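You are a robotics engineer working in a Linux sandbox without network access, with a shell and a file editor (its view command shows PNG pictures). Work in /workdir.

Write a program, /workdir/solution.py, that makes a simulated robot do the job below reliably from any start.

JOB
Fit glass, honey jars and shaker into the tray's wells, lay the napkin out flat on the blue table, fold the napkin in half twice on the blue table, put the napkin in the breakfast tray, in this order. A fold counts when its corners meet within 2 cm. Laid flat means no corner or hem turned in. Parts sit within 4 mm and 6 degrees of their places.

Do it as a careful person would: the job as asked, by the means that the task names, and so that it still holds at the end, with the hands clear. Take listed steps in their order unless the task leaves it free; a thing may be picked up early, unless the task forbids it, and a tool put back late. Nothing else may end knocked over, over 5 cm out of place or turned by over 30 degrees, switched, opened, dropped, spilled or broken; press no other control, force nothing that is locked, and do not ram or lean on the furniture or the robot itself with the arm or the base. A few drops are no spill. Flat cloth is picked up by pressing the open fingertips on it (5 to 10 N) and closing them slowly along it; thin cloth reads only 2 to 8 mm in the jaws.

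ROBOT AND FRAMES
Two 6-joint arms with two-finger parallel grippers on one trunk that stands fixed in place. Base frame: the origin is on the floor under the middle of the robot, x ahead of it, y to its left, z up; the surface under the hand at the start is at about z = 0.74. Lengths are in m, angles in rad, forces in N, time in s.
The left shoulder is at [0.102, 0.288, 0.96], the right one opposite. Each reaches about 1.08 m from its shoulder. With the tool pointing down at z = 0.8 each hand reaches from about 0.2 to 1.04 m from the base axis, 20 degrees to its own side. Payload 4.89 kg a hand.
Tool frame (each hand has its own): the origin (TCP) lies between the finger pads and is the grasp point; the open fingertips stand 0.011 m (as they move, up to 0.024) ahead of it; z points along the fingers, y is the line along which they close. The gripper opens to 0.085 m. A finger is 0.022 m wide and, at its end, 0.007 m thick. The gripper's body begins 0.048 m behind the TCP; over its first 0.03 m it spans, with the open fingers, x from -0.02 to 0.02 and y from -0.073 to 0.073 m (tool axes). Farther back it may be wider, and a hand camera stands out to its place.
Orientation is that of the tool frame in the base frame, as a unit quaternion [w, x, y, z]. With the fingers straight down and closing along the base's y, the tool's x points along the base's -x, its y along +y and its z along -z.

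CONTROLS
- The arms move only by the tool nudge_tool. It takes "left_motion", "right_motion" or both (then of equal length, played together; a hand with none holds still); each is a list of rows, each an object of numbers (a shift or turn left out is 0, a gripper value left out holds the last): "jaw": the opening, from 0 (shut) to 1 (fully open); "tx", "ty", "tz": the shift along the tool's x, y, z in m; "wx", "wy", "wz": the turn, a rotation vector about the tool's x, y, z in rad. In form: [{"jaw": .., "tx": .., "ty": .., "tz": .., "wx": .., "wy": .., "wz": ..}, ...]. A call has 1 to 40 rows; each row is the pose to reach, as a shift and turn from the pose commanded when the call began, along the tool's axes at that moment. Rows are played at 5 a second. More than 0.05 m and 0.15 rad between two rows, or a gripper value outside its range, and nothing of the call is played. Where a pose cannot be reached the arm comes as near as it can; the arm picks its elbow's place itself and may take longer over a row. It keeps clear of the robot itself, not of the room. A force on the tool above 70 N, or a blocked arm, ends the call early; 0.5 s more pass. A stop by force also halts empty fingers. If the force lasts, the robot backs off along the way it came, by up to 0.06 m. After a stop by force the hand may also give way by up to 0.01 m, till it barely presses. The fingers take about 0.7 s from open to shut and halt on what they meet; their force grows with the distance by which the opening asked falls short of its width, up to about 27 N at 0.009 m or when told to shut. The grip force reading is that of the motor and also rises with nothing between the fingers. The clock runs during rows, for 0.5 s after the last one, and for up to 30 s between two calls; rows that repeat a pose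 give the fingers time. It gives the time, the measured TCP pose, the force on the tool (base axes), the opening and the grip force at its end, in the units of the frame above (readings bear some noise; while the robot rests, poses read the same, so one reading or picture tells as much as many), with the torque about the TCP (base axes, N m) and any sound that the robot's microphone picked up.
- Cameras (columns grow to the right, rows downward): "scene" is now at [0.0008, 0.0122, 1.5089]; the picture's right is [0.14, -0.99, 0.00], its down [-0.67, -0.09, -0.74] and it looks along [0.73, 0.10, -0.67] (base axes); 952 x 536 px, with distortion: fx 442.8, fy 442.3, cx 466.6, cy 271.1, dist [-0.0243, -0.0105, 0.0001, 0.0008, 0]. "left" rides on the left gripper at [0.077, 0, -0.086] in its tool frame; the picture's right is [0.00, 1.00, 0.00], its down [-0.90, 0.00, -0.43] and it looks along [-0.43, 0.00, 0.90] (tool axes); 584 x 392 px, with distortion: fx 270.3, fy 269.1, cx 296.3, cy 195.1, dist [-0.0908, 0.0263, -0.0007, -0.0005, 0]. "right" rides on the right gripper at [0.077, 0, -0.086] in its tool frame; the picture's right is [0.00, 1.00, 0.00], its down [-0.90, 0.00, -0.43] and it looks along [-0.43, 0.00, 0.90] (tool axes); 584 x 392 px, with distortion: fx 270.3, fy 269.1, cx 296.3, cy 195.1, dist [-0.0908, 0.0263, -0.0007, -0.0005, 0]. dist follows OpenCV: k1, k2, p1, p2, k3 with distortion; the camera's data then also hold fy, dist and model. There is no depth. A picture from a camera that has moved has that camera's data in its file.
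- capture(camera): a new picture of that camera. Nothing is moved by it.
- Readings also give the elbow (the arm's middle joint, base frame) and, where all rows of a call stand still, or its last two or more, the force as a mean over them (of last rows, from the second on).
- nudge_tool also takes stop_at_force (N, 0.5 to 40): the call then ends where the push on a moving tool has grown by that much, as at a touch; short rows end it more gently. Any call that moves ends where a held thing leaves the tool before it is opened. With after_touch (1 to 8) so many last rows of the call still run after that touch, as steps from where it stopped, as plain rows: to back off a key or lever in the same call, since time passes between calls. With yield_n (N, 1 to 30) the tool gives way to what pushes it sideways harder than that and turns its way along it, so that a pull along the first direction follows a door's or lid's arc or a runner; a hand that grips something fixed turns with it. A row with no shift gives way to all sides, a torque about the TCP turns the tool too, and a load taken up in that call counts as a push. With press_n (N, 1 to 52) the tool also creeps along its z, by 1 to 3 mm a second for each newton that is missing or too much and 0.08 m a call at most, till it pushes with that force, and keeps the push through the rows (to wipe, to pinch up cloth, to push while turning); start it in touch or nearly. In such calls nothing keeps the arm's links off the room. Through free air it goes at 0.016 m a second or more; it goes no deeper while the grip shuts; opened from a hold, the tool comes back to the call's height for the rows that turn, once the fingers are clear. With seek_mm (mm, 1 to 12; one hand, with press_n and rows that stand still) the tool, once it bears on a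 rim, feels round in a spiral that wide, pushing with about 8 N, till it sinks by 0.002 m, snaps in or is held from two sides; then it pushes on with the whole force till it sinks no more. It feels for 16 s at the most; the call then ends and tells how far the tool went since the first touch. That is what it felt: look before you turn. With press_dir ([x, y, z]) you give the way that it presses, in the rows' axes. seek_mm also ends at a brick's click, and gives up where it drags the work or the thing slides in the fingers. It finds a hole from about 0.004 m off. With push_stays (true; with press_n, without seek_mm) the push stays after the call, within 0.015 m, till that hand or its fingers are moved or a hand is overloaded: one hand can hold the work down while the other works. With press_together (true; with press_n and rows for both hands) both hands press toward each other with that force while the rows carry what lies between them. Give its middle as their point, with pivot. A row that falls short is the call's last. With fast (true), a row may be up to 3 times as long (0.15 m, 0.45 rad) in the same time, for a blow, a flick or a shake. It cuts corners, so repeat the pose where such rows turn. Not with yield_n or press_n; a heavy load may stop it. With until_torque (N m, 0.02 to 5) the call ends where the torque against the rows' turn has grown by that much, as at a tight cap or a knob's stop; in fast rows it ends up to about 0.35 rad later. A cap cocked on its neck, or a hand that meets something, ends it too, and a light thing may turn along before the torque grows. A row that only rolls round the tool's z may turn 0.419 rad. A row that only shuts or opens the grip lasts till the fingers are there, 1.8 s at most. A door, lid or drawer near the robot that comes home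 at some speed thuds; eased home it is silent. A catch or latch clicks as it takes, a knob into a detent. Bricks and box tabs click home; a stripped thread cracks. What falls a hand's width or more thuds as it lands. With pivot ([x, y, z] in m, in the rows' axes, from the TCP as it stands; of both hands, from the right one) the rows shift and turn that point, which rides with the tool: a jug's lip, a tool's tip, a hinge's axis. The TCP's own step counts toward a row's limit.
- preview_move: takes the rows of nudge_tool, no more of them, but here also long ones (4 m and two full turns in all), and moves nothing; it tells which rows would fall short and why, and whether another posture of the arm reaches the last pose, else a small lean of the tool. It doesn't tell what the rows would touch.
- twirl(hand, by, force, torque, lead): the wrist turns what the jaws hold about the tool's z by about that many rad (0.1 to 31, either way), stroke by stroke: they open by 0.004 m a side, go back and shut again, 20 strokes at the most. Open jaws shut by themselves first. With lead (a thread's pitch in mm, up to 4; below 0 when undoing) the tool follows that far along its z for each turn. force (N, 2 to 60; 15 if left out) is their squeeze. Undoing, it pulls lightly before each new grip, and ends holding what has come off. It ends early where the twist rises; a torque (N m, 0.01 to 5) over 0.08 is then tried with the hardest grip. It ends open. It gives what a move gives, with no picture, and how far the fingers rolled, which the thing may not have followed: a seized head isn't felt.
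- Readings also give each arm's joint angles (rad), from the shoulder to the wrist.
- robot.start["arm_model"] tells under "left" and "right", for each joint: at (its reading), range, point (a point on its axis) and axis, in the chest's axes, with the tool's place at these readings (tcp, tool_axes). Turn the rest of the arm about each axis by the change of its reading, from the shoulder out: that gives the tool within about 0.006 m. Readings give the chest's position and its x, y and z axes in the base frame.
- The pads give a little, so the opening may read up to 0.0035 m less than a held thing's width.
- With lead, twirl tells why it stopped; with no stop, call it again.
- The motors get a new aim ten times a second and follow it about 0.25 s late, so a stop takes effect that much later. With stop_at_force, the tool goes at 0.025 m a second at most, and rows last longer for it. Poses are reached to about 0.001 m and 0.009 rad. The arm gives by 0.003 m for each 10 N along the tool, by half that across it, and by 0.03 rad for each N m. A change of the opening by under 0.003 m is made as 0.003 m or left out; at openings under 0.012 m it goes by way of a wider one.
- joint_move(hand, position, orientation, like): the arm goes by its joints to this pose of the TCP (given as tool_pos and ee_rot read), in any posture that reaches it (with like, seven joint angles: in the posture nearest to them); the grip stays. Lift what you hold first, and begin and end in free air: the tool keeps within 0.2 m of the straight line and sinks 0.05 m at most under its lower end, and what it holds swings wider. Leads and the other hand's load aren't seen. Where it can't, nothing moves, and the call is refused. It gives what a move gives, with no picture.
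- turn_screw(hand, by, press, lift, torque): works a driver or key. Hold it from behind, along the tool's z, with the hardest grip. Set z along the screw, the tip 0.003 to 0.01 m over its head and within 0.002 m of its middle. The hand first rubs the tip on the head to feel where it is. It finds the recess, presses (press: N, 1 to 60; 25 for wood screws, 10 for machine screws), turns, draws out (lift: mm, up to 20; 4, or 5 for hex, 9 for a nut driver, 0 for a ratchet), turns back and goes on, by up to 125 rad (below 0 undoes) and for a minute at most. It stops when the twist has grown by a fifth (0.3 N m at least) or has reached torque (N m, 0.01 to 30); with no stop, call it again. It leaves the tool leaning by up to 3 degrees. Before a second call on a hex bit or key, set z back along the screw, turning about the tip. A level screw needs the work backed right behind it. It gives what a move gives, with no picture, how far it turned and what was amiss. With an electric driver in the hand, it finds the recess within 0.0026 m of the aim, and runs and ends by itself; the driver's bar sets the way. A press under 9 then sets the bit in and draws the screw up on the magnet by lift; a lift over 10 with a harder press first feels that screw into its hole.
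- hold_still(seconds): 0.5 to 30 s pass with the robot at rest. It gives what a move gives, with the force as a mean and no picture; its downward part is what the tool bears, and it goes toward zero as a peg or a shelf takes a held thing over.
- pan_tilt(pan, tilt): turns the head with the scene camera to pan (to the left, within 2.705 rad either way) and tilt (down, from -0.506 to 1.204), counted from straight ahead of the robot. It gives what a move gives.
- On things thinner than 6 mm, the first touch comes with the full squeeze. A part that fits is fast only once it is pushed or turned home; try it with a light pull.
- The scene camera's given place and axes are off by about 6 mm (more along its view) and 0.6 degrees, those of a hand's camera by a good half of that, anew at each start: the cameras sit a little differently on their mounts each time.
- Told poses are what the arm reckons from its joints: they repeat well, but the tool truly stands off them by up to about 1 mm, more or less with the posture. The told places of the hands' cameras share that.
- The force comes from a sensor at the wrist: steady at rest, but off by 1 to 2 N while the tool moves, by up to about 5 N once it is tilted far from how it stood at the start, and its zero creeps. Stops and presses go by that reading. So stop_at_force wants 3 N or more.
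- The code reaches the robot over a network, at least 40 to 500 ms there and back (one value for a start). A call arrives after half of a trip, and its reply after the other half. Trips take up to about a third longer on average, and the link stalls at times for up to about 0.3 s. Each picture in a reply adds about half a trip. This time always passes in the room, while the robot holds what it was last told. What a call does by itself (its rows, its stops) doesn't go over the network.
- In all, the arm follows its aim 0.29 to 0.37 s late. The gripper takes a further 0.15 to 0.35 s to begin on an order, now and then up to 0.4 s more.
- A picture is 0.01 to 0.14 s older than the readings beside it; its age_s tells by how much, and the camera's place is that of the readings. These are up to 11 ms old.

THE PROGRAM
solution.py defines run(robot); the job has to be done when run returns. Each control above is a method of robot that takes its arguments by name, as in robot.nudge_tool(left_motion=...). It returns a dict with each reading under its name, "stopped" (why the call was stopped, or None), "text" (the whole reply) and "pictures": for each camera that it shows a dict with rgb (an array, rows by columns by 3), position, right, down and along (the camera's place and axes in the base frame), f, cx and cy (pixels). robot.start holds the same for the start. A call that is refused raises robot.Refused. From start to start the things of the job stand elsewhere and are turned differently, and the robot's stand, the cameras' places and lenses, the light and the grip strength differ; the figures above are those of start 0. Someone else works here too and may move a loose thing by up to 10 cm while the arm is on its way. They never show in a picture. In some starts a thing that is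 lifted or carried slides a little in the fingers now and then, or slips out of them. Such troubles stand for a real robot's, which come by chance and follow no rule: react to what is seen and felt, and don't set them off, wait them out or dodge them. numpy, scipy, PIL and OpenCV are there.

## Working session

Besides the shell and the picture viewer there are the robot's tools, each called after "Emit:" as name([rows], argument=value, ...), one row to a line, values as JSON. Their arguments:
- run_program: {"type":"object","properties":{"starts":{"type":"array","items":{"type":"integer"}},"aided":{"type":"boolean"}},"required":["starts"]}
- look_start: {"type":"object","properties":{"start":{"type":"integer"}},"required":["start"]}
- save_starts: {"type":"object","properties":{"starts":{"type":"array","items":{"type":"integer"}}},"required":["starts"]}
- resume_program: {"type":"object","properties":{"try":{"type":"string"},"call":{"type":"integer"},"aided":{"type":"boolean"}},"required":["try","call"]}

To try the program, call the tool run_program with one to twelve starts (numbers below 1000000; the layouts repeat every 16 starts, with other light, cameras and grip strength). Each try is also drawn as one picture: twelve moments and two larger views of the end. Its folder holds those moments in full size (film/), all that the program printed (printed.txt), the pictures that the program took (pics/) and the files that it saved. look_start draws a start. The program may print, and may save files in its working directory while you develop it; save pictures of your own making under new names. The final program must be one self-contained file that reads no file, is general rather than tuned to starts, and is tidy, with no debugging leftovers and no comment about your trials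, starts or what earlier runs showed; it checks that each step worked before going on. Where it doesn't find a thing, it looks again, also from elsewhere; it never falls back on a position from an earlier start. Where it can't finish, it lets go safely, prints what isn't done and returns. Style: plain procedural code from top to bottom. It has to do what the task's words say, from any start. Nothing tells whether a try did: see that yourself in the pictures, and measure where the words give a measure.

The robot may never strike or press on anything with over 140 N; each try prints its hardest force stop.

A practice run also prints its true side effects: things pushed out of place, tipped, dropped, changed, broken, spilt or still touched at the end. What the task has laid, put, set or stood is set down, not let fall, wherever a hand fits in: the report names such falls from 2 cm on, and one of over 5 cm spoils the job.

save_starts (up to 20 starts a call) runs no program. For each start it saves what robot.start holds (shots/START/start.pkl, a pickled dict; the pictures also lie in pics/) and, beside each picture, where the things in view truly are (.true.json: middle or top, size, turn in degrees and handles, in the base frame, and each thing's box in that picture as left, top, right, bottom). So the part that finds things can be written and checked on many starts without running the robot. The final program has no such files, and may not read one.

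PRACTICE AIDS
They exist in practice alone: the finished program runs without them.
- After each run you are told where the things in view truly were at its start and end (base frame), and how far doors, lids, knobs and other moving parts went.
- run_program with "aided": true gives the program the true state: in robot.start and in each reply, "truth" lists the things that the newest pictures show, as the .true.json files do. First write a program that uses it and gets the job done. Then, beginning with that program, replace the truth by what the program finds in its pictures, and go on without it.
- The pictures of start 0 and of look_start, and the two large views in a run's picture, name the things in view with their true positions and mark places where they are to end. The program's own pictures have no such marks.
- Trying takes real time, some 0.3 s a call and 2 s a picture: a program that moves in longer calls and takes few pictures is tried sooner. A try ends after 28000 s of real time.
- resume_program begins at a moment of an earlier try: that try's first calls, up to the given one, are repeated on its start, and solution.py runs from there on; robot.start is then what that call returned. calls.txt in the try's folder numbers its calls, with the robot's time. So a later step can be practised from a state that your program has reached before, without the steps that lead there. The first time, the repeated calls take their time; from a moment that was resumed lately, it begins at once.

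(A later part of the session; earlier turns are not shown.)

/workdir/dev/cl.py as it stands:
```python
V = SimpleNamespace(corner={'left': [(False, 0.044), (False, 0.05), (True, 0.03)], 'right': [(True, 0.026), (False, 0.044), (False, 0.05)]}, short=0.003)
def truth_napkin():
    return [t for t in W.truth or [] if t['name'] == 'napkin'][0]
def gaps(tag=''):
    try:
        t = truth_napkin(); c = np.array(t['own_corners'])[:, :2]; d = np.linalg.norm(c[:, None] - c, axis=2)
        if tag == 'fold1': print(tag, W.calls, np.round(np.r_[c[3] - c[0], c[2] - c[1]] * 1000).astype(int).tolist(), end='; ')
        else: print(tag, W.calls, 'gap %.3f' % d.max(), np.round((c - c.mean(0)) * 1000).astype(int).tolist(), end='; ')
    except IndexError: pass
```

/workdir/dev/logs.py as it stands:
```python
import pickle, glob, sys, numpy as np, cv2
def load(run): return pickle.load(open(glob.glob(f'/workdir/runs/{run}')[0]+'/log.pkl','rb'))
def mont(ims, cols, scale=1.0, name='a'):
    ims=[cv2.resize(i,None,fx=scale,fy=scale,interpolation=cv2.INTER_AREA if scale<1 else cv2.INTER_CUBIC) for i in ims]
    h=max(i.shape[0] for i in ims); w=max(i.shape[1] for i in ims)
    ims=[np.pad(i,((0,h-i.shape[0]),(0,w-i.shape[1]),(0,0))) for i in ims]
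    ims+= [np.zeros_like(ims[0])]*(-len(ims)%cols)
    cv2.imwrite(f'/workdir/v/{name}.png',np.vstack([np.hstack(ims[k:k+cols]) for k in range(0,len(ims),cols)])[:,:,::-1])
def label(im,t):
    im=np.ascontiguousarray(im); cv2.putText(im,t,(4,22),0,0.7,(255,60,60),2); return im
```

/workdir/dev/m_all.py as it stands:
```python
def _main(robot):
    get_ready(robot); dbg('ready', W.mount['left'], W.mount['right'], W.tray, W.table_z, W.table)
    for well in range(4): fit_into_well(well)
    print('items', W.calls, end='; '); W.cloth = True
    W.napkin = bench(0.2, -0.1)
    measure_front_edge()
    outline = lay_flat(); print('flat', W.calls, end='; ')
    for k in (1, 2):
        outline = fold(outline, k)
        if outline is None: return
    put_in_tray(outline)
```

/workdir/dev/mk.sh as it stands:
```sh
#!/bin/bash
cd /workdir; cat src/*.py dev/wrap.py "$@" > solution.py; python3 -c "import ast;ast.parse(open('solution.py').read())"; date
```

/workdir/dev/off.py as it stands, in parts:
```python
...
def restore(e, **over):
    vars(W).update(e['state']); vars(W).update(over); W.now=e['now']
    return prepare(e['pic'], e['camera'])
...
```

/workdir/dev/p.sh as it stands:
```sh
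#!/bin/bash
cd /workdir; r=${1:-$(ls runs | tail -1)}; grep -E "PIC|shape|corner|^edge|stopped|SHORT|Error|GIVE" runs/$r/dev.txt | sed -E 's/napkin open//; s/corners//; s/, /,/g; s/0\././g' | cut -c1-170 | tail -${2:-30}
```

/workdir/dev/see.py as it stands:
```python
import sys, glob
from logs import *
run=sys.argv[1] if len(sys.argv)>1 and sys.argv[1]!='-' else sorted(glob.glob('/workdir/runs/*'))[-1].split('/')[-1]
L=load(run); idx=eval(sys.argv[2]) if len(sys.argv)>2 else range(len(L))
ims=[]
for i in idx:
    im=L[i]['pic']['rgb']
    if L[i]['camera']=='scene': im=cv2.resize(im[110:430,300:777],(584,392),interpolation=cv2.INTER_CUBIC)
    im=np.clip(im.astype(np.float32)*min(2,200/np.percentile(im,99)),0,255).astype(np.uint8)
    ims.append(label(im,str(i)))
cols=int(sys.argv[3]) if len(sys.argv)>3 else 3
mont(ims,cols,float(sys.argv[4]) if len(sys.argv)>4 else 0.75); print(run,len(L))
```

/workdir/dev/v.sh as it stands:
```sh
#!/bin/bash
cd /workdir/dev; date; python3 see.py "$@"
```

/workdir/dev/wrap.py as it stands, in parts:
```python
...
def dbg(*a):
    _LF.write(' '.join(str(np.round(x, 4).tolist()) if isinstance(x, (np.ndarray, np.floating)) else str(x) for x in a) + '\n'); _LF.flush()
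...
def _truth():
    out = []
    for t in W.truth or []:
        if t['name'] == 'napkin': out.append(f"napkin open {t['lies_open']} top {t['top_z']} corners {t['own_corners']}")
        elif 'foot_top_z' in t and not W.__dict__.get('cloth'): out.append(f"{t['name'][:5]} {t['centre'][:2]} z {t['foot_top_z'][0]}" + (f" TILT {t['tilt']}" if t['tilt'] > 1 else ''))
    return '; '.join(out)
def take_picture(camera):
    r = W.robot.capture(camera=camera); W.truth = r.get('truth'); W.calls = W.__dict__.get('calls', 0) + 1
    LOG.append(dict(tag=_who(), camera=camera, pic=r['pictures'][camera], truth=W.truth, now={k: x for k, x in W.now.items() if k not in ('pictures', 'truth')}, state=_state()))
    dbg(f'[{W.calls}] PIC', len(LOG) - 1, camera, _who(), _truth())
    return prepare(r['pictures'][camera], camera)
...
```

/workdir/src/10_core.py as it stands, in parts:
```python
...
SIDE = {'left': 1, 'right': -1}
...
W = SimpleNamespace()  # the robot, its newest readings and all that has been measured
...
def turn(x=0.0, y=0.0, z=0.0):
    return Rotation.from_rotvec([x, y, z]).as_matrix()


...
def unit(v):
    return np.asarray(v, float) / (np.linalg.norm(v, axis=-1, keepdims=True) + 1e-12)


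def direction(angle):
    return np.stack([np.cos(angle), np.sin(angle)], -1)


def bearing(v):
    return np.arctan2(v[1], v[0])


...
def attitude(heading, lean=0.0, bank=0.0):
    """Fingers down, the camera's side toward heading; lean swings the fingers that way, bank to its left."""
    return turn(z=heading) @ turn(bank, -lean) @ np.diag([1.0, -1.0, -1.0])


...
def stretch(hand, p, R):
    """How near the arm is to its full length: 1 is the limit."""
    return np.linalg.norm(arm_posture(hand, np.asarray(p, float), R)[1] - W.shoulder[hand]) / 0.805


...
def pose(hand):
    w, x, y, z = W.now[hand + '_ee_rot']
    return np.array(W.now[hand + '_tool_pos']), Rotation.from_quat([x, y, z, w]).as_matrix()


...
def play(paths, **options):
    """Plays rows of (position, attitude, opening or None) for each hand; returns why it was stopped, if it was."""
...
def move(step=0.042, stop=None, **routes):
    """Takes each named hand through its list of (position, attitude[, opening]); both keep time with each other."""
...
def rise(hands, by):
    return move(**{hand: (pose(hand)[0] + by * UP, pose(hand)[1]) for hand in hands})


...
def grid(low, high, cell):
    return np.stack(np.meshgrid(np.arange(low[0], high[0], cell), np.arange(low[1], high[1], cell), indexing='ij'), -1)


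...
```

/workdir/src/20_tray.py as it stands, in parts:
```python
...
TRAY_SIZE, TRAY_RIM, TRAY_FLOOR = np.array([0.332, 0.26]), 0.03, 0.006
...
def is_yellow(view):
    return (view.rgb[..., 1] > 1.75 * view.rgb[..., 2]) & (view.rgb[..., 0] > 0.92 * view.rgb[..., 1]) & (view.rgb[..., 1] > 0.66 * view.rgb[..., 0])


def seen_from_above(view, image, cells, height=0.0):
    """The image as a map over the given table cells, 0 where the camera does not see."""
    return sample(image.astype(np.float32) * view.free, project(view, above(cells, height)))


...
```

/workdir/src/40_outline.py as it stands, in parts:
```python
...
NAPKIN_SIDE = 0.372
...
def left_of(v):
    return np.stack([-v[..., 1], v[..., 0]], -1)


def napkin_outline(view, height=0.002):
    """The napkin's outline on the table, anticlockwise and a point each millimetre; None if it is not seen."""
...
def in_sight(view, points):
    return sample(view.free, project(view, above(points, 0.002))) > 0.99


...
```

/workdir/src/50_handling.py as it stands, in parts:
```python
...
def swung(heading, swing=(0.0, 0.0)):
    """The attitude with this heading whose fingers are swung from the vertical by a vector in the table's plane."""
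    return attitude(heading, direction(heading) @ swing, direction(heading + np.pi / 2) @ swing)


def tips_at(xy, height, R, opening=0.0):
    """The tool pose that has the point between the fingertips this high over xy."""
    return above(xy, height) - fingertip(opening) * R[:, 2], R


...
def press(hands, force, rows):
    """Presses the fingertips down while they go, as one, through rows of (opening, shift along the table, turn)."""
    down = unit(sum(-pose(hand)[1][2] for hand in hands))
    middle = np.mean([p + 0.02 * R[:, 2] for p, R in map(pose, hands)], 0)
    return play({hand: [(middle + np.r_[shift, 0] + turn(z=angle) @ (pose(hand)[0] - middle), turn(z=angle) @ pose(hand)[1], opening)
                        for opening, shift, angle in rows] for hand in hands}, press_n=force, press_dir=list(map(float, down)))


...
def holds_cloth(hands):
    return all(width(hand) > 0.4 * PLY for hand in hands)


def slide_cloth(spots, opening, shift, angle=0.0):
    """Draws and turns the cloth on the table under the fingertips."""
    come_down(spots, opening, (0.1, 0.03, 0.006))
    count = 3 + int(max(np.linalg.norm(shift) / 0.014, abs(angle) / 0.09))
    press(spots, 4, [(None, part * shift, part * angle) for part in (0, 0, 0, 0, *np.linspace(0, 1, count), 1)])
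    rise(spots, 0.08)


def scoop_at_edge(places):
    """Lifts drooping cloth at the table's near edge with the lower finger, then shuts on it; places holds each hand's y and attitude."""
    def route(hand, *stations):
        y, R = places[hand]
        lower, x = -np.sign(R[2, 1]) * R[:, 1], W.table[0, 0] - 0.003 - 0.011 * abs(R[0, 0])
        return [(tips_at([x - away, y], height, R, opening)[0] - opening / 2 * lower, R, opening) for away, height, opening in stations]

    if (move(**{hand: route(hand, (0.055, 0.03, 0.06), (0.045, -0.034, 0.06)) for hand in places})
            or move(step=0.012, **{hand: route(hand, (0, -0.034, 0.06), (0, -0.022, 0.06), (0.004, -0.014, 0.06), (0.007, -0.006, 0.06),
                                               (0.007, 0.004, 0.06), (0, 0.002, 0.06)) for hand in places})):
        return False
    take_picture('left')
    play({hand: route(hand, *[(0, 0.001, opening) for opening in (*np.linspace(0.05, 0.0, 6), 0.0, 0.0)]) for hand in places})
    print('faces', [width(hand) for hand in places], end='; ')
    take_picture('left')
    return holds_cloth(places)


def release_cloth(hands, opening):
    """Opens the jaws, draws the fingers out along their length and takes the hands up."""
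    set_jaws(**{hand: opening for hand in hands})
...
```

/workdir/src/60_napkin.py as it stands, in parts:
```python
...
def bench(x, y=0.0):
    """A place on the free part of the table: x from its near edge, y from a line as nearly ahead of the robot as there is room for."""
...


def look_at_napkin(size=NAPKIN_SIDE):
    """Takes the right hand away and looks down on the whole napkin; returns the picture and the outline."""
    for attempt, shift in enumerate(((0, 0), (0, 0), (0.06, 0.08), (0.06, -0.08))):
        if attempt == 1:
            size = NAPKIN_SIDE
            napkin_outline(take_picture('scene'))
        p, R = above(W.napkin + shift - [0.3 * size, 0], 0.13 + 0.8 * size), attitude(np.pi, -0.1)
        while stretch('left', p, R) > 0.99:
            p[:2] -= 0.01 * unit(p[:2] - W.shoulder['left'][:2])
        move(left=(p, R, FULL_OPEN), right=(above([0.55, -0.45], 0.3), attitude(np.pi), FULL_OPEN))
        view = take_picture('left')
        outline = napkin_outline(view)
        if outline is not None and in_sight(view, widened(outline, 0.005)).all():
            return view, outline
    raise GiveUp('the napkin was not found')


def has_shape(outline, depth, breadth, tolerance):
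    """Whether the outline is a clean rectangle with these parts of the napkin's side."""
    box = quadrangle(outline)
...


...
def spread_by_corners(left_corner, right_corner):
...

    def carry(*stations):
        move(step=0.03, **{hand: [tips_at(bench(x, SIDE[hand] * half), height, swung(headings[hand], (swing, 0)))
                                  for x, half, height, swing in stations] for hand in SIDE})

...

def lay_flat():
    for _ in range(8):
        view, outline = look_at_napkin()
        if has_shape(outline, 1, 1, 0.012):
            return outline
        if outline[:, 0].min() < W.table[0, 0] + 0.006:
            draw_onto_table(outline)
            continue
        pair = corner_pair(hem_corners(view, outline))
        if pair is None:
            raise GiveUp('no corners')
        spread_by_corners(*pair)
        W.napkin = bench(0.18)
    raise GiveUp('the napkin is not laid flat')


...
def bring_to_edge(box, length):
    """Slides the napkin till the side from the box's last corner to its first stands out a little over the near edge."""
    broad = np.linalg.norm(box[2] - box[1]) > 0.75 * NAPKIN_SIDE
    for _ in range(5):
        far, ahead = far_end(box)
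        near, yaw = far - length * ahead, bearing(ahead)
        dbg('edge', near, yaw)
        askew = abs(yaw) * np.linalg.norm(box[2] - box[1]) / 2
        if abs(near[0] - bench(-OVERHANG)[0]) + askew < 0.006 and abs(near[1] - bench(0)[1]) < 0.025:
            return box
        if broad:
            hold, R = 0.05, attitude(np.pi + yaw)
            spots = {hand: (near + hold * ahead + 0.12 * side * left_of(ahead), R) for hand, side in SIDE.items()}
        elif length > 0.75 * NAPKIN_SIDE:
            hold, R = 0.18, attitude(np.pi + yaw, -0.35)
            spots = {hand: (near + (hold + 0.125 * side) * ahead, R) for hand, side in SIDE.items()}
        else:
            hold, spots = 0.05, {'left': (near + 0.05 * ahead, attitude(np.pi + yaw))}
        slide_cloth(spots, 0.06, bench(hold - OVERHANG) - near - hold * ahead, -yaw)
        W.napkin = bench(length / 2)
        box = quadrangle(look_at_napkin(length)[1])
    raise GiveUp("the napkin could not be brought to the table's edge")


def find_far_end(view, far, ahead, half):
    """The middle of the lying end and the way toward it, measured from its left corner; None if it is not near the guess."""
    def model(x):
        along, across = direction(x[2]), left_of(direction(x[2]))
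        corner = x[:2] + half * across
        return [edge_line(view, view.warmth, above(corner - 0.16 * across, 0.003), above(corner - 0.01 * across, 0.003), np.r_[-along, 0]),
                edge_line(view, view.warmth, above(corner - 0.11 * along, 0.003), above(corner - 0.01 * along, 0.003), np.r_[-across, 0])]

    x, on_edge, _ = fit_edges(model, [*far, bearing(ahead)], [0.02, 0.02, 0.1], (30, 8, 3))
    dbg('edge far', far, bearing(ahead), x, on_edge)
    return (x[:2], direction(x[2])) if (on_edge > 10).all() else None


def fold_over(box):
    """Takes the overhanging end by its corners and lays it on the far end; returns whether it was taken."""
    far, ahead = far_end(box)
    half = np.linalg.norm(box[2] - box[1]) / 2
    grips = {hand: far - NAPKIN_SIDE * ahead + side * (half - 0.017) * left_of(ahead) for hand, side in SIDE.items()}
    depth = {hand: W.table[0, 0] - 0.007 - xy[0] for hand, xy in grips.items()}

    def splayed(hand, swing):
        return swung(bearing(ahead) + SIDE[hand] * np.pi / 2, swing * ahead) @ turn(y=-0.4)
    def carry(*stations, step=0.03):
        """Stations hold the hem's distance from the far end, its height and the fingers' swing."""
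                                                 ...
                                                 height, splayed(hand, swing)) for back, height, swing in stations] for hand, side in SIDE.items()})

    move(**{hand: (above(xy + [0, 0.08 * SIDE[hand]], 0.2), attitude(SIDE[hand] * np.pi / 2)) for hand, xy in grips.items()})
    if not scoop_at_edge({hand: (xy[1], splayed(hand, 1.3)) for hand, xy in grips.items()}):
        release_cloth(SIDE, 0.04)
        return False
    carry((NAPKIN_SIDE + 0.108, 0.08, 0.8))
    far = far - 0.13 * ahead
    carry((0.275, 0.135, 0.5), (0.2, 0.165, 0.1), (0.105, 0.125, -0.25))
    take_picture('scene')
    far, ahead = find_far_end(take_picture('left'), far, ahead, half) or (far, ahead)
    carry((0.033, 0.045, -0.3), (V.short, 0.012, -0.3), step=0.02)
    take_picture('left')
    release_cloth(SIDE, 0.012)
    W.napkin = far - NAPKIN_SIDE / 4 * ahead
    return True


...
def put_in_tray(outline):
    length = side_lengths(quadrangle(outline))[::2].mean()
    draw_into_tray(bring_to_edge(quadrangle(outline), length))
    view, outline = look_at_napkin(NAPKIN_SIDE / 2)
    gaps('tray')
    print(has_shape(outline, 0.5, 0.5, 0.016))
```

```bash
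cd /workdir; python3 - <<'P'
s=open('src/60_napkin.py').read()
a=s.index('    def carry(*stations):\n        move(step=0.03, **{hand: [tips_at(bench'); b=s.index('def lay_flat')
s=s[:a]+'''    def carry(half, *stations, **how):
        """Stations hold the distance from the table's near edge, the height and the fingers' swing."""
        return move(**how, **{hand: [tips_at(bench(x, SIDE[hand] * half), height, swung(headings[hand], (swing, 0)))
                                     for x, height, swing in stations] for hand in SIDE})

    half = min(0.13, np.linalg.norm(left_corner.tip - right_corner.tip) / 2)
    stopped = rise(SIDE, 0.12) or carry(half, (0.2, 0.385, 0.3), (0.26, 0.39, 0.5), step=0.03)
    if not stopped:
        carry(0.25, (0.26, 0.39, 0.5), step=0.004, stop=3.5)
        half = (pose('left')[0][1] - pose('right')[0][1]) / 2 - 0.002
        dbg('edge span', half, W.now['left_ft_force'], W.now['right_ft_force'])
    if not stopped and holds_cloth(SIDE):
        stopped = carry(half, (0.4, 0.39, 0.9), step=0.03)
        take_picture('scene')
        stopped = stopped or carry(half, (0.35, 0.34, 0.75), (0.15, 0.147, 0.45), (0.06, 0.037, 0.3), (0.02, 0.027, 0.3), (-0.08, 0.017, 0.3), step=0.03)
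    if pose('left')[0][2] > W.table_z + 0.08:
        carry(half, (0.06, 0.03, 0.3), step=0.03)
    release_cloth(SIDE, 0.04)


def draw_onto_table(outline):
    """Draws a napkin that hangs over the near edge back onto the table by its far corners, and squares it up."""
    far = {hand: outline[(outline @ [1, SIDE[hand]]).argmax()] for hand in SIDE}
    middle, hem = (far['left'] + far['right']) / 2, far['left'] - far['right']
    shift = np.maximum(bench(NAPKIN_SIDE + 0.02) - middle, [abs(hem[0]) / 2, -1])
    spots = {hand: (xy + [-0.03, -0.04 * SIDE[hand]], attitude(np.pi, -0.45)) for hand, xy in far.items()}
    slide_cloth(spots, 0.03, shift, np.clip(np.pi / 2 - bearing(hem), -0.3, 0.3))
    W.napkin = middle + shift - [NAPKIN_SIDE / 2, 0]


'''+s[b:]
s=s.replace('''        if has_shape(outline, 1, 1, 0.012):
            return outline
        if outline[:, 0].min() < W.table[0, 0] + 0.006:
            draw_onto_table(outline)
            continue
''','''        if outline[:, 0].min() < W.table[0, 0] + 0.005:
            draw_onto_table(outline)
            continue
        if has_shape(outline, 1, 1, 0.012):
            return outline
''')
a=s.index('def find_far_end'); b=s.index('def fold_over')
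s=s[:a]+'''def follow_far_end(far, ahead, half):
    """The middle of the lying end and the way toward it, measured anew: each hand's camera looks for the corner below it."""
    corners, shifts = {}, []
    for hand, side in SIDE.items():
        view, guess = take_picture(hand), far + side * half * left_of(ahead)
        cells = grid(guess - 0.05, guess + 0.05, 0.001)
        cloth = cv2.morphologyEx((seen_from_above(view, is_yellow(view), cells, 0.002) > 0.5).astype(np.uint8), cv2.MORPH_OPEN, np.ones((3, 3)))
        tip = cells.reshape(-1, 2)[((cells - guess + 0.1 * ahead) @ (ahead + side * left_of(ahead)) * cloth).argmax()]
        if np.linalg.norm(tip - guess) < 0.04 and in_sight(view, tip + 0.005 * direction(np.arange(8) * np.pi / 4)).all():
            corners[hand] = tip
            shifts.append(tip - guess)
    dbg('edge far', far, bearing(ahead), {h: c.round(4).tolist() for h, c in corners.items()})
    if len(corners) == 2:
        ahead = left_of(unit(corners['right'] - corners['left']))
    return far + np.mean(shifts, 0) if shifts else far, ahead


'''+s[b:]
a=s.index("    carry((0.275, 0.135, 0.5)"); b=s.index("    release_cloth(SIDE, 0.012)")
s=s[:a]+'''    carry((0.275, 0.135, 0.5), (0.185, 0.178, 0.1), (0.105, 0.125, -0.25))
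    for station in ((0.035, 0.047, -0.3), (0.012, 0.021, -0.3), (V.short, 0.012, -0.3)):
        far, ahead = follow_far_end(far, ahead, half)
        carry(station, step=0.02)
    take_picture('left')
'''+s[b:]
s=s.replace("+ askew < 0.006","+ askew < 0.007")
s=s.replace('''def look_at_napkin(size=NAPKIN_SIDE):''','''def look_at_napkin(size=NAPKIN_SIDE, height=0.002):''').replace('''        outline = napkin_outline(view)
        if outline is not None and in_sight''','''        outline = napkin_outline(view, height)
        if outline is not None and in_sight''').replace("view, outline = look_at_napkin(NAPKIN_SIDE / 2)","view, outline = look_at_napkin(NAPKIN_SIDE / 2, TRAY_FLOOR + 0.006)")
open('src/60_napkin.py','w').write(s)
s=open('src/50_handling.py').read()
s=s.replace("press(spots, 4, [","press(spots, 6, [").replace("    take_picture('left')\n    play({hand: route","    play({hand: route")
open('src/50_handling.py','w').write(s)
P
dev/mk.sh dev/cl.py dev/m_all.py
```

```text
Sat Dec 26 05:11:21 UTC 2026
```

Emit:
run_program(starts=[1,4,5,12,14,18], aided=true)

```text
start 1: the program ran to its end; ended at 316 s after 203 calls; force stops 0; side effects: none; picture: runs/037_start1/film.png
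truly, at the start (base frame, m): breakfast tray middle [0.824, 0.42, 0.755], turned -180.0 degrees; juice glass middle [0.888, 0.234, 0.783], turned -92.0 degrees; honey jar middle [0.807, 0.241, 0.77], turned -82.0 degrees; honey jar middle [0.872, 0.114, 0.77], turned -109.0 degrees; salt shaker middle [0.797, 0.173, 0.773], turned -79.0 degrees; napkin middle [0.823, -0.12, 0.759], its own corners [[0.855, -0.084, 0.74], [0.915, -0.179, 0.743], [0.846, -0.227, 0.741], [0.706, -0.003, 0.742]], 25% lying open; blue table top [0.89, 0.1, 0.74], turned 0.0 degrees; breakfast tray top [0.786, 0.42, 0.746], turned -180.0 degrees
truly, at the end (base frame, m): breakfast tray middle [0.824, 0.428, 0.755], turned 180.0 degrees; juice glass middle [0.946, 0.341, 0.789], turned -87.0 degrees; honey jar middle [0.946, 0.409, 0.776], turned -112.0 degrees; honey jar middle [0.946, 0.471, 0.776], turned 174.0 degrees; salt shaker middle [0.945, 0.526, 0.779], turned 7.0 degrees; napkin middle [0.769, 0.0, 0.74], its own corners [[0.959, 0.184, 0.741], [0.954, -0.185, 0.741], [0.577, -0.183, 0.74], [0.585, 0.188, 0.739]], 100% lying open; blue table top [0.89, 0.1, 0.74], turned 0.0 degrees; breakfast tray top [0.786, 0.428, 0.746], turned 180.0 degrees
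truly, parts that move: back right burner knob turns from 0 (shut) to 180 (open) degrees: 0 at the start, 0 to 0 on the way, 0 at the end
items 137; flat 177; faces [0.0103, 0.0096]; fold1 203 [-374, 4, -377, 2];

start 4: the program ran to its end; ended at 254 s after 173 calls; force stops 0; side effects: none; picture: runs/037_start4/film.png
truly, at the start (base frame, m): breakfast tray middle [0.84, 0.429, 0.755], turned -178.0 degrees; juice glass middle [0.951, 0.233, 0.783], turned -87.0 degrees; honey jar middle [0.777, 0.243, 0.77], turned -84.0 degrees; honey jar middle [0.871, 0.222, 0.77], turned -117.0 degrees; salt shaker middle [0.913, 0.113, 0.773], turned -59.0 degrees; napkin middle [0.823, -0.12, 0.759], its own corners [[0.855, -0.084, 0.74], [0.915, -0.179, 0.743], [0.846, -0.227, 0.741], [0.706, -0.003, 0.742]], 25% lying open; blue table top [0.89, 0.1, 0.74], turned 0.0 degrees; breakfast tray top [0.802, 0.427, 0.746], turned -178.0 degrees
truly, at the end (base frame, m): breakfast tray middle [0.84, 0.429, 0.755], turned -178.0 degrees; juice glass middle [0.964, 0.346, 0.789], turned -82.0 degrees; honey jar middle [0.959, 0.475, 0.776], turned -16.0 degrees; honey jar middle [0.961, 0.412, 0.776], turned -162.0 degrees; salt shaker middle [0.957, 0.531, 0.779], turned 34.0 degrees; napkin middle [0.766, -0.001, 0.74], its own corners [[0.951, 0.186, 0.741], [0.956, -0.182, 0.741], [0.58, -0.188, 0.739], [0.58, 0.183, 0.731]], 97% lying open; blue table top [0.89, 0.1, 0.74], turned 0.0 degrees; breakfast tray top [0.802, 0.427, 0.746], turned -178.0 degrees
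truly, parts that move: back right burner knob turns from 0 (shut) to 180 (open) degrees: 0 at the start, 0 to 0 on the way, 0 at the end
items 119; flat 147; faces [0.0104, 0.0104]; fold1 173 [-371, -3, -376, -6];

start 5: the program ran to its end; ended at 332 s after 221 calls; force stops 0; side effects: none; picture: runs/037_start5/film.png
truly, at the start (base frame, m): breakfast tray middle [0.819, 0.4, 0.755], turned -180.0 degrees; juice glass middle [0.889, 0.223, 0.783], turned -87.0 degrees; honey jar middle [0.788, 0.22, 0.77], turned -112.0 degrees; honey jar middle [0.849, 0.094, 0.77], turned -98.0 degrees; salt shaker middle [0.916, 0.119, 0.773], turned -112.0 degrees; napkin middle [0.823, -0.12, 0.759], its own corners [[0.855, -0.084, 0.74], [0.915, -0.179, 0.743], [0.846, -0.227, 0.741], [0.706, -0.003, 0.742]], 25% lying open; blue table top [0.89, 0.1, 0.74], turned 0.0 degrees; breakfast tray top [0.781, 0.4, 0.746], turned -180.0 degrees
truly, at the end (base frame, m): breakfast tray middle [0.819, 0.4, 0.755], turned -180.0 degrees; juice glass middle [0.941, 0.316, 0.789], turned -82.0 degrees; honey jar middle [0.939, 0.382, 0.776], turned -157.0 degrees; honey jar middle [0.939, 0.444, 0.776], turned -18.0 degrees; salt shaker middle [0.939, 0.499, 0.779], turned -20.0 degrees; napkin middle [0.776, 0.399, 0.748], its own corners [[0.688, 0.307, 0.747], [0.686, 0.313, 0.751], [0.684, 0.307, 0.751], [0.689, 0.307, 0.747]], 26% lying open; blue table top [0.89, 0.1, 0.74], turned 0.0 degrees; breakfast tray top [0.781, 0.4, 0.746], turned -180.0 degrees
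truly, parts that move: back right burner knob turns from 0 (shut) to 180 (open) degrees: 0 at the start, 0 to 0 on the way, 0 at the end
items 123; flat 151; faces [0.0015, 0.0015]; fold1 177 [-3, 3, 4, -6]; faces [0.002, 0.002]; fold2 203 gap 0.009 [[1, 0], [-5, -2], [1, -2], [3, 3]]; faces [0.0032]; tray 221 gap 0.007 [[1, -2], [-1, 5], [-3, -2], [2, -2]]; True

start 12: the program ran to its end; ended at 289 s after 159 calls; force stops 0; side effects: none; picture: runs/037_start12/film.png
truly, at the start (base frame, m): breakfast tray middle [0.855, 0.424, 0.755], turned -179.0 degrees; juice glass middle [0.898, 0.229, 0.783], turned -100.0 degrees; honey jar middle [0.807, 0.215, 0.77], turned -91.0 degrees; honey jar middle [0.904, 0.089, 0.77], turned -142.0 degrees; salt shaker middle [0.784, 0.147, 0.773], turned -65.0 degrees; napkin middle [0.823, -0.12, 0.759], its own corners [[0.855, -0.084, 0.74], [0.915, -0.179, 0.743], [0.846, -0.227, 0.741], [0.706, -0.003, 0.742]], 25% lying open; blue table top [0.89, 0.1, 0.74], turned 0.0 degrees; breakfast tray top [0.817, 0.423, 0.746], turned -179.0 degrees
truly, at the end (base frame, m): breakfast tray middle [0.855, 0.424, 0.755], turned -179.0 degrees; juice glass middle [0.978, 0.34, 0.789], turned -94.0 degrees; honey jar middle [0.976, 0.406, 0.776], turned -102.0 degrees; honey jar middle [0.975, 0.468, 0.776], turned -63.0 degrees; salt shaker middle [0.973, 0.523, 0.779], turned 21.0 degrees; napkin middle [0.768, -0.002, 0.74], its own corners [[0.955, 0.184, 0.741], [0.954, -0.186, 0.741], [0.583, -0.186, 0.729], [0.582, 0.186, 0.734]], 98% lying open; blue table top [0.89, 0.1, 0.74], turned 0.0 degrees; breakfast tray top [0.817, 0.423, 0.746], turned -179.0 degrees
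truly, parts that move: back right burner knob turns from 0 (shut) to 180 (open) degrees: 0 at the start, 0 to 0 on the way, 0 at the end
items 105; flat 133; faces [0.0104, 0.0095]; fold1 159 [-373, 2, -371, 0];

start 14: the program ran to its end; ended at 258 s after 166 calls; force stops 0; side effects: none; picture: runs/037_start14/film.png
truly, at the start (base frame, m): breakfast tray middle [0.861, 0.432, 0.755], turned 180.0 degrees; juice glass middle [0.914, 0.222, 0.783], turned -99.0 degrees; honey jar middle [0.805, 0.25, 0.77], turned -79.0 degrees; honey jar middle [0.881, 0.122, 0.77], turned -98.0 degrees; salt shaker middle [0.814, 0.178, 0.773], turned -62.0 degrees; napkin middle [0.823, -0.12, 0.759], its own corners [[0.855, -0.084, 0.74], [0.915, -0.179, 0.743], [0.846, -0.227, 0.741], [0.706, -0.003, 0.742]], 25% lying open; blue table top [0.89, 0.1, 0.74], turned 0.0 degrees; breakfast tray top [0.823, 0.432, 0.746], turned 180.0 degrees
truly, at the end (base frame, m): breakfast tray middle [0.865, 0.437, 0.755], turned 179.0 degrees; juice glass middle [0.984, 0.348, 0.789], turned -91.0 degrees; honey jar middle [0.984, 0.416, 0.776], turned -121.0 degrees; honey jar middle [0.986, 0.478, 0.776], turned -25.0 degrees; salt shaker middle [0.988, 0.53, 0.779], turned 12.0 degrees; napkin middle [0.769, -0.002, 0.74], its own corners [[0.957, 0.183, 0.741], [0.956, -0.185, 0.741], [0.581, -0.189, 0.741], [0.584, 0.184, 0.734]], 97% lying open; blue table top [0.89, 0.1, 0.74], turned 0.0 degrees; breakfast tray top [0.827, 0.438, 0.746], turned 179.0 degrees
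truly, parts that move: back right burner knob turns from 0 (shut) to 180 (open) degrees: 0 at the start, 0 to 0 on the way, 0 at the end
items 112; flat 140; faces [0.0099, 0.0093]; fold1 166 [-373, 1, -375, -4];

start 18: the program ran to its end; ended at 227 s after 148 calls; force stops 0; side effects: napkin on the floor; picture: runs/037_start18/film.png
truly, at the start (base frame, m): breakfast tray middle [0.929, 0.425, 0.755], turned -178.0 degrees; juice glass middle [0.927, 0.227, 0.783], turned -107.0 degrees; honey jar middle [0.836, 0.25, 0.77], turned -87.0 degrees; honey jar middle [0.882, 0.143, 0.77], turned -139.0 degrees; salt shaker middle [0.767, 0.15, 0.773], turned -91.0 degrees; napkin middle [0.823, -0.12, 0.759], its own corners [[0.855, -0.084, 0.74], [0.915, -0.179, 0.743], [0.846, -0.227, 0.741], [0.706, -0.003, 0.742]], 25% lying open; blue table top [0.89, 0.1, 0.74], turned 0.0 degrees; breakfast tray top [0.891, 0.424, 0.746], turned -178.0 degrees
truly, at the end (base frame, m): breakfast tray middle [0.929, 0.432, 0.755], turned -179.0 degrees; juice glass middle [1.051, 0.349, 0.789], turned -97.0 degrees; honey jar middle [1.05, 0.417, 0.776], turned -121.0 degrees; honey jar middle [1.047, 0.477, 0.776], turned -118.0 degrees; salt shaker middle [1.049, 0.533, 0.779], turned -68.0 degrees; napkin middle [0.647, -0.011, 0.01], its own corners [[0.849, 0.088, 0.004], [0.651, -0.063, 0.047], [0.494, -0.104, 0.001], [0.634, 0.182, 0.001]], 53% lying open; blue table top [0.89, 0.1, 0.74], turned 0.0 degrees; breakfast tray top [0.891, 0.432, 0.746], turned -179.0 degrees
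truly, parts that move: back right burner knob turns from 0 (shut) to 180 (open) degrees: 0 at the start, 0 to 0 on the way, 0 at the end
items 111; GIVEUP the napkin was not found
```

```bash
cd /workdir; for s in 4 12 5; do grep -E "scoop_at|^edge \[" runs/037_start$s/dev.txt | head -6 | sed -E 's/, /,/g; s/0\././g; s/napkin open//' | cut -c1-330; done; echo; sed -n '/PIC.*take_corner/,$p' runs/037_start18/dev.txt | sed -E 's/, /,/g; s/0\././g; s/napkin open//; s/array//g; s/\{.press_n[^}]*\}//' | grep -vE "come_down|take_corner t" | cut -c1-220 | head -30
```

```text
edge [.6185,.0017] -.0068
edge [.5777,-.0002] .0045
[154] nudge 12 scoop_at_edge t 232.6  l [.5302,.1734,.8094] w .0604 r [.5306,-.1738,.8097] w .06  SHORT left  row 10 (row 10: joint 4 at its end (1 is at the shoulder); short by .007 m and .052 rad) SHORT right: row 10 (row 10: joint 4 at its end (1 is at the shoulder); short by .007 m and .052 rad)
[155] nudge 14 scoop_at_edge t 236.1  l [.5823,.171,.7762] w .0604 r [.5828,-.1725,.7756] w .06 
[156] nudge 8 scoop_at_edge t 238.0  l [.5742,.1735,.7519] w .0104 r [.5745,-.1734,.757] w .0104  SHORT right: row 5 (row 5: joint 4 at its end (1 is at the shoulder); short by .006 m and .0 rad)
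[157] PIC 56 left scoop_at_edge<fold_over<fold  .97 top .756 corners [[.951,.186,.741],[.956,-.182,.741],[.586,-.187,.756],[.579,.182,.747]]
edge [.6211,.0028] -.0054
edge [.5799,.0] .0008
[140] nudge 12 scoop_at_edge t 26.0  l [.5316,.1753,.8076] w .0605 r [.5313,-.1763,.8083] w .0599  SHORT left  row 10 (row 10: joint 4 at its end (1 is at the shoulder); short by .007 m and .052 rad) SHORT right: row 10 (row 10: joint 4 at its end (1 is at the shoulder); short by .007 m and .052 rad)
[141] nudge 14 scoop_at_edge t 263.8  l [.5832,.1729,.7738] w .0605 r [.5832,-.1731,.7745] w .0599 
[142] nudge 8 scoop_at_edge t 265.9  l [.5737,.1743,.7511] w .0104 r [.5752,-.174,.756] w .0095  SHORT right: row 5 (row 5: joint 4 at its end (1 is at the shoulder); short by .006 m and .0 rad)
[143] PIC 51 left scoop_at_edge<fold_over<fold  .98 top .752 corners [[.955,.184,.741],[.954,-.186,.741],[.58,-.185,.75],[.581,.185,.745]]
edge [.6208,-.0015] .0077
edge [.5823,-.0004] .0005
[158] nudge 12 scoop_at_edge t 233.2  l [.5314,.1745,.8088] w .0601 r [.5319,-.1742,.8095] w .0603  SHORT left  row 10 (row 10: joint 4 at its end (1 is at the shoulder); short by .006 m and .052 rad) SHORT right: row 10 (row 10: joint 4 at its end (1 is at the shoulder); short by .006 m and .052 rad)
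[159] nudge 14 scoop_at_edge t 236.7  l [.5853,.1716,.7753] w .0601 r [.5845,-.1721,.7762] w .0603 
[160] nudge 8 scoop_at_edge t 238.7  l [.5748,.1725,.7531] w .0015 r [.5753,-.1742,.7525] w .0015  SHORT left  row 6 (row 6: joint 4 at its end (1 is at the shoulder); short by .006 m and .0 rad) SHORT right: row 6 (row 6: joint 4 at its end (1 is at the shoulder); short by .006 m and .0 rad)
[161] PIC 58 left scoop_at_edge<fold_over<fold  .98 top .752 corners [[.959,.182,.741],[.954,-.186,.741],[.581,-.189,.752],[.586,.185,.75]]

[119] PIC 48 right take_corner<spread_by_corners<lay_flat  .25 top .797 corners [[.855,-.084,.74],[.915,-.179,.743],[.846,-.227,.741],[.706,-.003,.742]]
corner right [.844,-.2204] [(([ .8461,-.2263]),([.4 ,.91]),([.4,.4,.2,.6]))]
[121] nudge 10 press t 176.4  r [.8403,-.2072,.7654] w .0017 
[122] nudge 3 press t 178.4  r [.8399,-.2073,.7653] w .0255 
[123] nudge 2 rise t 179.6  r [.8397,-.2072,.8142] w .0255 
[125] PIC 49 right take_corner<spread_by_corners<lay_flat  .27 top .797 corners [[.855,-.084,.74],[.919,-.174,.744],[.854,-.231,.746],[.706,-.003,.742]]
corner right [.8461,-.2263] [(([ .8514,-.2276]),([.3 ,.95]),([.4,.2,2.8,1.4]))]
[127] nudge 15 press t 189.5  r [.8265,-.2055,.7656] w .002 
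[129] PIC 50 left take_corner<spread_by_corners<lay_flat  .28 top .796 corners [[.856,-.084,.74],[.924,-.172,.745],[.835,-.238,.751],[.704,-.005,.742]]
corner left [.7069,-.0025] [(([ .7048,-.0039]),([-.41,-.91]),([.2,.6,.2,.6]))]
[131] nudge 15 press t 201.8  l [.7049,-.0363,.7654] w .002 
[132] nudge 3 rise t 203.2  l [.7048,-.0364,.8807] w .002 r [.8268,-.2059,.8816] w .002 
[133] nudge 13 carry t 206.8  l [.8496,.1282,1.1529] w .002 r [.8497,-.13,1.1532] w .002 
[134] nudge 31 carry t 208.5 {'stop_at_force': 3.5} l [.8491,.1397,1.1529] w .002 r [.8498,-.142,1.1534] w .002 stopped in row 6 (left hand): the force on the tool changed by as much as was asked; the commanded pose now 
edge span .1388 [-.2,-.8,-.4] [.8,1.9,-1.1]
[135] nudge 5 carry t 21.4  l [.9824,.1389,1.1457] w .002 r [.9818,-.1392,1.1451] w .002 
[136] PIC 51 scene spread_by_corners<lay_flat  .13 top 1.173 corners [[1.033,.046,.854],[1.062,-.188,.982],[.984,-.152,1.101],[1.003,.149,1.114]]
[137] nudge 24 carry t 216.2  l [.5164,.1395,.7796] w .002 r [.5152,-.1373,.7804] w .002 
[138] nudge 1 set_jaws t 217.8  l [.5164,.1395,.7794] w .0401 r [.5151,-.1373,.7808] w .0401 
[139] nudge 3 release_cloth t 219.2  l [.5056,.1394,.8709] w .0401 r [.5042,-.1375,.8707] w .0401 
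[140] nudge 9 look_at_napkin t 221.9  l [.6705,-.0001,1.1676] w .0853 r [.5495,-.4499,1.0411] w .0853 
[141] PIC 52 left look_at_napkin<lay_flat  .53 top .047 corners [[.849,.088,.004],[.651,-.063,.047],[.494,-.104,.001],[.634,.182,.001]]
[142] PIC 53 scene look_at_napkin<lay_flat  .53 top .047 corners [[.849,.088,.004],[.651,-.063,.047],[.494,-.104,.001],[.634,.182,.001]]
[143] nudge 1 look_at_napkin t 223.2  l [.6694,-.0001,1.1688] w .0853 r [.5494,-.4498,1.0411] w .0853 
[144] PIC 54 left look_at_napkin<lay_flat  .53 top .047 corners [[.849,.088,.004],[.651,-.063,.047],[.494,-.104,.001],[.634,.182,.001]]
[145] nudge 3 look_at_napkin t 224.8  l [.7295,.0793,1.1686] w .0853 r [.5505,-.4499,1.0413] w .0853 
[146] PIC 55 left look_at_napkin<lay_flat  .53 top .047 corners [[.849,.088,.004],[.651,-.063,.047],[.494,-.104,.001],[.634,.182,.001]]
[147] nudge 4 look_at_napkin t 226.5  l [.6894,-.0496,1.1684] w .0853 r [.5502,-.45,1.0401] w .0853 
[148] PIC 56 left look_at_napkin<lay_flat  .53 top .047 corners [[.849,.088,.004],[.651,-.063,.047],[.494,-.104,.001],[.634,.182,.001]]
GIVEUP the napkin was not found
```

```bash
cd /workdir; dev/v.sh 037_start18 "[48,49,50,51]" 2 0.9; cd dev; cat > t9.py <<'P'
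from off import *
L=load('037_start4'); e=L[56]; restore(e)
def splayed(hand, swing): return swung(SIDE[hand]*np.pi/2, swing*np.array([1.,0])) @ turn(y=-0.4)
print('at', [round(stretch(h,*pose(h)),4) for h in SIDE], e['now']['left_joint angles'], e['now']['right_joint angles'])
for sw in (1.3,1.25,1.2,1.15,1.1):
  for y in (0.169,0.076):
    R=splayed('left',sw); lower=-np.sign(R[2,1])*R[:,1]; x=0.6-0.003-0.011*abs(R[0,0])
    print(sw,y,[round(stretch('left',tips_at([x-a,y],h,R,o)[0]-o/2*lower,R),3) for a,h,o in ((0.055,0.03,0.06),(0.045,-0.034,0.06),(0,-0.034,0.06),(0.007,0.004,0.06),(0,0.001,0.0))])
P
python3 t9.py
```

```text
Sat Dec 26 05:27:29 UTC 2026
037_start18 57
at [np.float64(0.4616), np.float64(0.4607)] [0.066, 1.26, 0.0, 2.199, 4.758, 1.244, -1.553] [0.054, 1.255, 0.0, 2.203, 4.766, 1.216, -1.559]
1.3 0.169 [np.float64(0.379), np.float64(0.442), np.float64(0.481), np.float64(0.444), np.float64(0.463)]
1.3 0.076 [np.float64(0.443), np.float64(0.498), np.float64(0.534), np.float64(0.501), np.float64(0.517)]
1.25 0.169 [np.float64(0.369), np.float64(0.431), np.float64(0.471), np.float64(0.435), np.float64(0.451)]
1.25 0.076 [np.float64(0.434), np.float64(0.488), np.float64(0.525), np.float64(0.492), np.float64(0.506)]
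1.2 0.169 [np.float64(0.361), np.float64(0.421), np.float64(0.462), np.float64(0.427), np.float64(0.44)]
1.2 0.076 [np.float64(0.427), np.float64(0.479), np.float64(0.516), np.float64(0.485), np.float64(0.496)]
1.15 0.169 [np.float64(0.354), np.float64(0.412), np.float64(0.454), np.float64(0.42), np.float64(0.43)]
1.15 0.076 [np.float64(0.42), np.float64(0.47), np.float64(0.509), np.float64(0.478), np.float64(0.487)]
1.1 0.169 [np.float64(0.348), np.float64(0.404), np.float64(0.447), np.float64(0.414), np.float64(0.421)]
1.1 0.076 [np.float64(0.415), np.float64(0.463), np.float64(0.502), np.float64(0.473), np.float64(0.478)]
```

View /workdir/v/a.png

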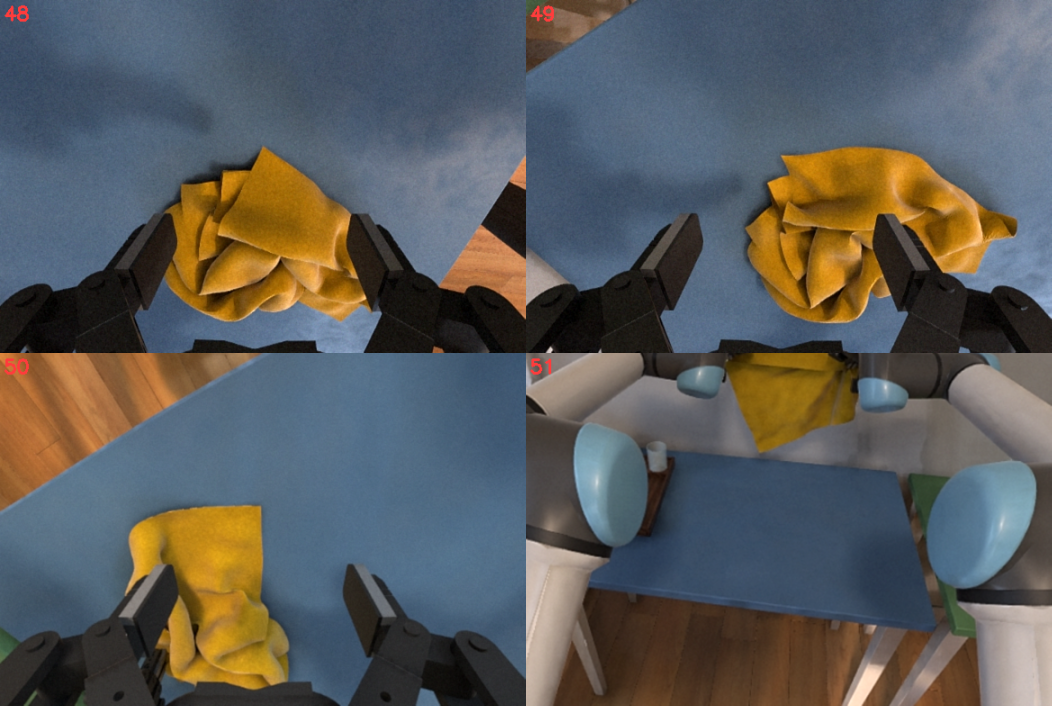

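```bash
cd /workdir/dev; cat > t9.py <<'P'
from off import *
L=load('037_start4'); e=L[56]; restore(e)
def splayed(hand, swing, sp): return swung(SIDE[hand]*np.pi/2, swing*np.array([1.,0])) @ turn(y=-sp)
for sw in (1.3,1.4):
  for y,sp in ((0.169,0),(0.169,0.15),(0.19,0),(0.076,0.4),(0.096,0.4),(0.076,0.33),(0.0,0.0)):
    R=splayed('left',sw,sp); lower=-np.sign(R[2,1])*R[:,1]; x=0.6-0.003-0.011*abs(R[0,0])
    print(sw,y,sp,[float(round(stretch('left',tips_at([x-a,y],h,R,o)[0]-o/2*lower,R),3)) for a,h,o in ((0.055,0.03,0.06),(0.045,0.0,0.06),(0.045,-0.034,0.06),(0,-0.034,0.06),(0.007,0.004,0.06),(0,0.001,0.0))])
R=swung(-np.pi/2,[1.3,0]); lower=-np.sign(R[2,1])*R[:,1]; x=0.597;y=0
print([float(round(stretch('left',tips_at([x-a,y],h,R,o)[0]-o/2*lower,R),3)) for a,h,o in ((0.055,0.03,0.06),(0.045,0.0,0.06),(0.045,-0.034,0.06),(0,-0.034,0.06),(0.007,0.004,0.06),(0,0.001,0.0))])
for y,sp in ((0.169,0),(0.076,0.4)):
  print([float(round(stretch('left',*tips_at([x,y],h,splayed('left',s,sp))),3)) for x,h,s in ((0.49,0.08,0.8),(0.52,0.08,0.8),(0.55,0.135,0.5),(0.64,0.178,0.1),(0.72,0.125,-0.25),(0.79,0.047,-0.3),(0.825,0.012,-0.3),(0.85,0.012,-0.3))])
P
python3 t9.py; cd ..; grep -h "SHORT" runs/037_start5/dev.txt runs/036_start3/dev.txt | sed -E 's/, /,/g; s/0\././g' | cut -c1-200; grep -h "edge far" runs/037_start5/dev.txt; dev/p.sh 037_start5 60 | grep -E "follow|fold_over<fold " | cut -c1-140
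```

```text
1.3 0.169 0 [0.428, 0.457, 0.483, 0.518, 0.485, 0.502]
1.3 0.169 0.15 [0.402, 0.433, 0.461, 0.497, 0.462, 0.48]
1.3 0.19 0 [0.412, 0.442, 0.469, 0.505, 0.471, 0.489]
1.3 0.076 0.4 [0.443, 0.472, 0.498, 0.534, 0.501, 0.517]
1.3 0.096 0.4 [0.428, 0.458, 0.485, 0.521, 0.487, 0.504]
1.3 0.076 0.33 [0.45, 0.479, 0.504, 0.539, 0.506, 0.522]
1.3 0.0 0.0 [0.578, 0.6, 0.62, 0.65, 0.624, 0.637]
1.4 0.169 0 [0.452, 0.482, 0.51, 0.543, 0.508, 0.53]
1.4 0.169 0.15 [0.425, 0.457, 0.486, 0.52, 0.484, 0.507]
1.4 0.19 0 [0.436, 0.467, 0.495, 0.529, 0.494, 0.516]
1.4 0.076 0.4 [0.463, 0.493, 0.521, 0.555, 0.52, 0.541]
1.4 0.096 0.4 [0.448, 0.479, 0.507, 0.542, 0.507, 0.528]
1.4 0.076 0.33 [0.471, 0.5, 0.527, 0.56, 0.527, 0.547]
1.4 0.0 0.0 [0.602, 0.626, 0.647, 0.675, 0.647, 0.664]
[0.578, 0.6, 0.62, 0.65, 0.624, 0.637]
[0.308, 0.337, 0.431, 0.667, 0.852, 0.93, 0.967, 0.997]
[0.325, 0.355, 0.431, 0.653, 0.831, 0.913, 0.951, 0.981]
[158] nudge 12 scoop_at_edge t 233.2  l [.5314,.1745,.8088] w .0601 r [.5319,-.1742,.8095] w .0603  SHORT left  row 10 (row 10: joint 4 at its end (1 is at the shoulder); short by .006 m and .052 rad)
[160] nudge 8 scoop_at_edge t 238.7  l [.5748,.1725,.7531] w .0015 r [.5753,-.1742,.7525] w .0015  SHORT left  row 6 (row 6: joint 4 at its end (1 is at the shoulder); short by .006 m and .0 rad) SHOR
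[137] nudge 12 scoop_at_edge t 219.5  l [.5321,.1764,.8101] w .0605 r [.5316,-.174,.8096] w .0599  SHORT left  row 10 (row 10: joint 4 at its end (1 is at the shoulder); short by .007 m and .052 rad) 
[140] nudge 8 scoop_at_edge t 226.0  l [.5753,.175,.752] w .0016 r [.5745,-.1721,.7533] w .0016  SHORT left  row 6 (row 6: joint 4 at its end (1 is at the shoulder); short by .006 m and .0 rad) SHORT 
edge far [0.8243, -0.0002] 0.0005 {'left': [0.8262, 0.179], 'right': [0.8173, -0.1885]}
edge far [0.8218, -0.0047] -0.024 {'left': [0.8271, 0.1775], 'right': [0.8174, -0.1899]}
edge far [0.8223, -0.0062] -0.0264 {'left': [0.827, 0.1779], 'right': [0.8175, -0.1904]}
edge far [0.8159, -0.0008] 0.0096 {'left': [0.826, 0.0886], 'right': [0.8218, -0.0972]}
edge far [0.8239, -0.0043] -0.0229 {'left': [0.825, 0.087], 'right': [0.8218, -0.0987]}
edge far [0.8234, -0.0058] -0.0171 {'left': [0.8249, 0.0856], 'right': [0.8238, -0.0982]}
[161] PIC 58 left scoop_at_edge<fold_over<fold  .98 top .752  [[.959,.182,.741],[.954,-.186,.741],[.581,-.189,.752],[.586,.185,.75]]
[164] PIC 59 left follow_far_end<fold_over<fold  .5 top .881  [[.828,.178,.741],[.819,-.189,.741],[.719,-.189,.881],[.716,.186,.874]]
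[165] PIC 60 right follow_far_end<fold_over<fold  .5 top .882  [[.828,.178,.741],[.819,-.189,.741],[.718,-.189,.882],[.716,.186,.874]]
[167] PIC 61 left follow_far_end<fold_over<fold  .5 top .802  [[.828,.178,.741],[.819,-.189,.741],[.778,-.193,.802],[.784,.182,.795]]
[168] PIC 62 right follow_far_end<fold_over<fold  .5 top .802  [[.828,.178,.741],[.819,-.189,.741],[.778,-.193,.802],[.784,.182,.795]]
[170] PIC 63 left follow_far_end<fold_over<fold  .5 top .777  [[.828,.178,.741],[.819,-.189,.741],[.799,-.194,.777],[.807,.181,.77]]
[171] PIC 64 right follow_far_end<fold_over<fold  .5 top .778  [[.828,.178,.741],[.819,-.189,.741],[.799,-.194,.778],[.807,.181,.77]]
[173] PIC 65 left fold_over<fold  .5 top .769  [[.828,.178,.741],[.826,-.189,.741],[.808,-.196,.769],[.815,.18,.76]]
[187] PIC 68 left scoop_at_edge<fold_over<fold  .5 top .753  [[.947,-.094,.741],[.58,-.096,.747],[.572,-.098,.75],[.949,-.091,.741]]
[190] PIC 69 left follow_far_end<fold_over<fold  .26 top .889  [[.824,-.098,.741],[.707,-.095,.882],[.708,-.097,.887],[.825,-.095,.741]]
[191] PIC 70 right follow_far_end<fold_over<fold  .26 top .889  [[.824,-.098,.741],[.707,-.095,.882],[.708,-.097,.887],[.825,-.095,.741]]
[193] PIC 71 left follow_far_end<fold_over<fold  .25 top .809  [[.824,-.098,.741],[.776,-.097,.803],[.778,-.099,.808],[.825,-.095,.741]]
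[194] PIC 72 right follow_far_end<fold_over<fold  .25 top .809  [[.824,-.098,.741],[.776,-.096,.804],[.778,-.099,.808],[.825,-.095,.741]]
[196] PIC 73 left follow_far_end<fold_over<fold  .25 top .783  [[.825,-.098,.741],[.796,-.098,.778],[.798,-.101,.783],[.827,-.095,.741]]
[197] PIC 74 right follow_far_end<fold_over<fold  .25 top .784  [[.825,-.098,.741],[.796,-.098,.778],[.798,-.101,.783],[.827,-.095,.741]]
[199] PIC 75 left fold_over<fold  .25 top .774  [[.833,-.097,.741],[.806,-.099,.769],[.808,-.101,.774],[.835,-.094,.741]]
```

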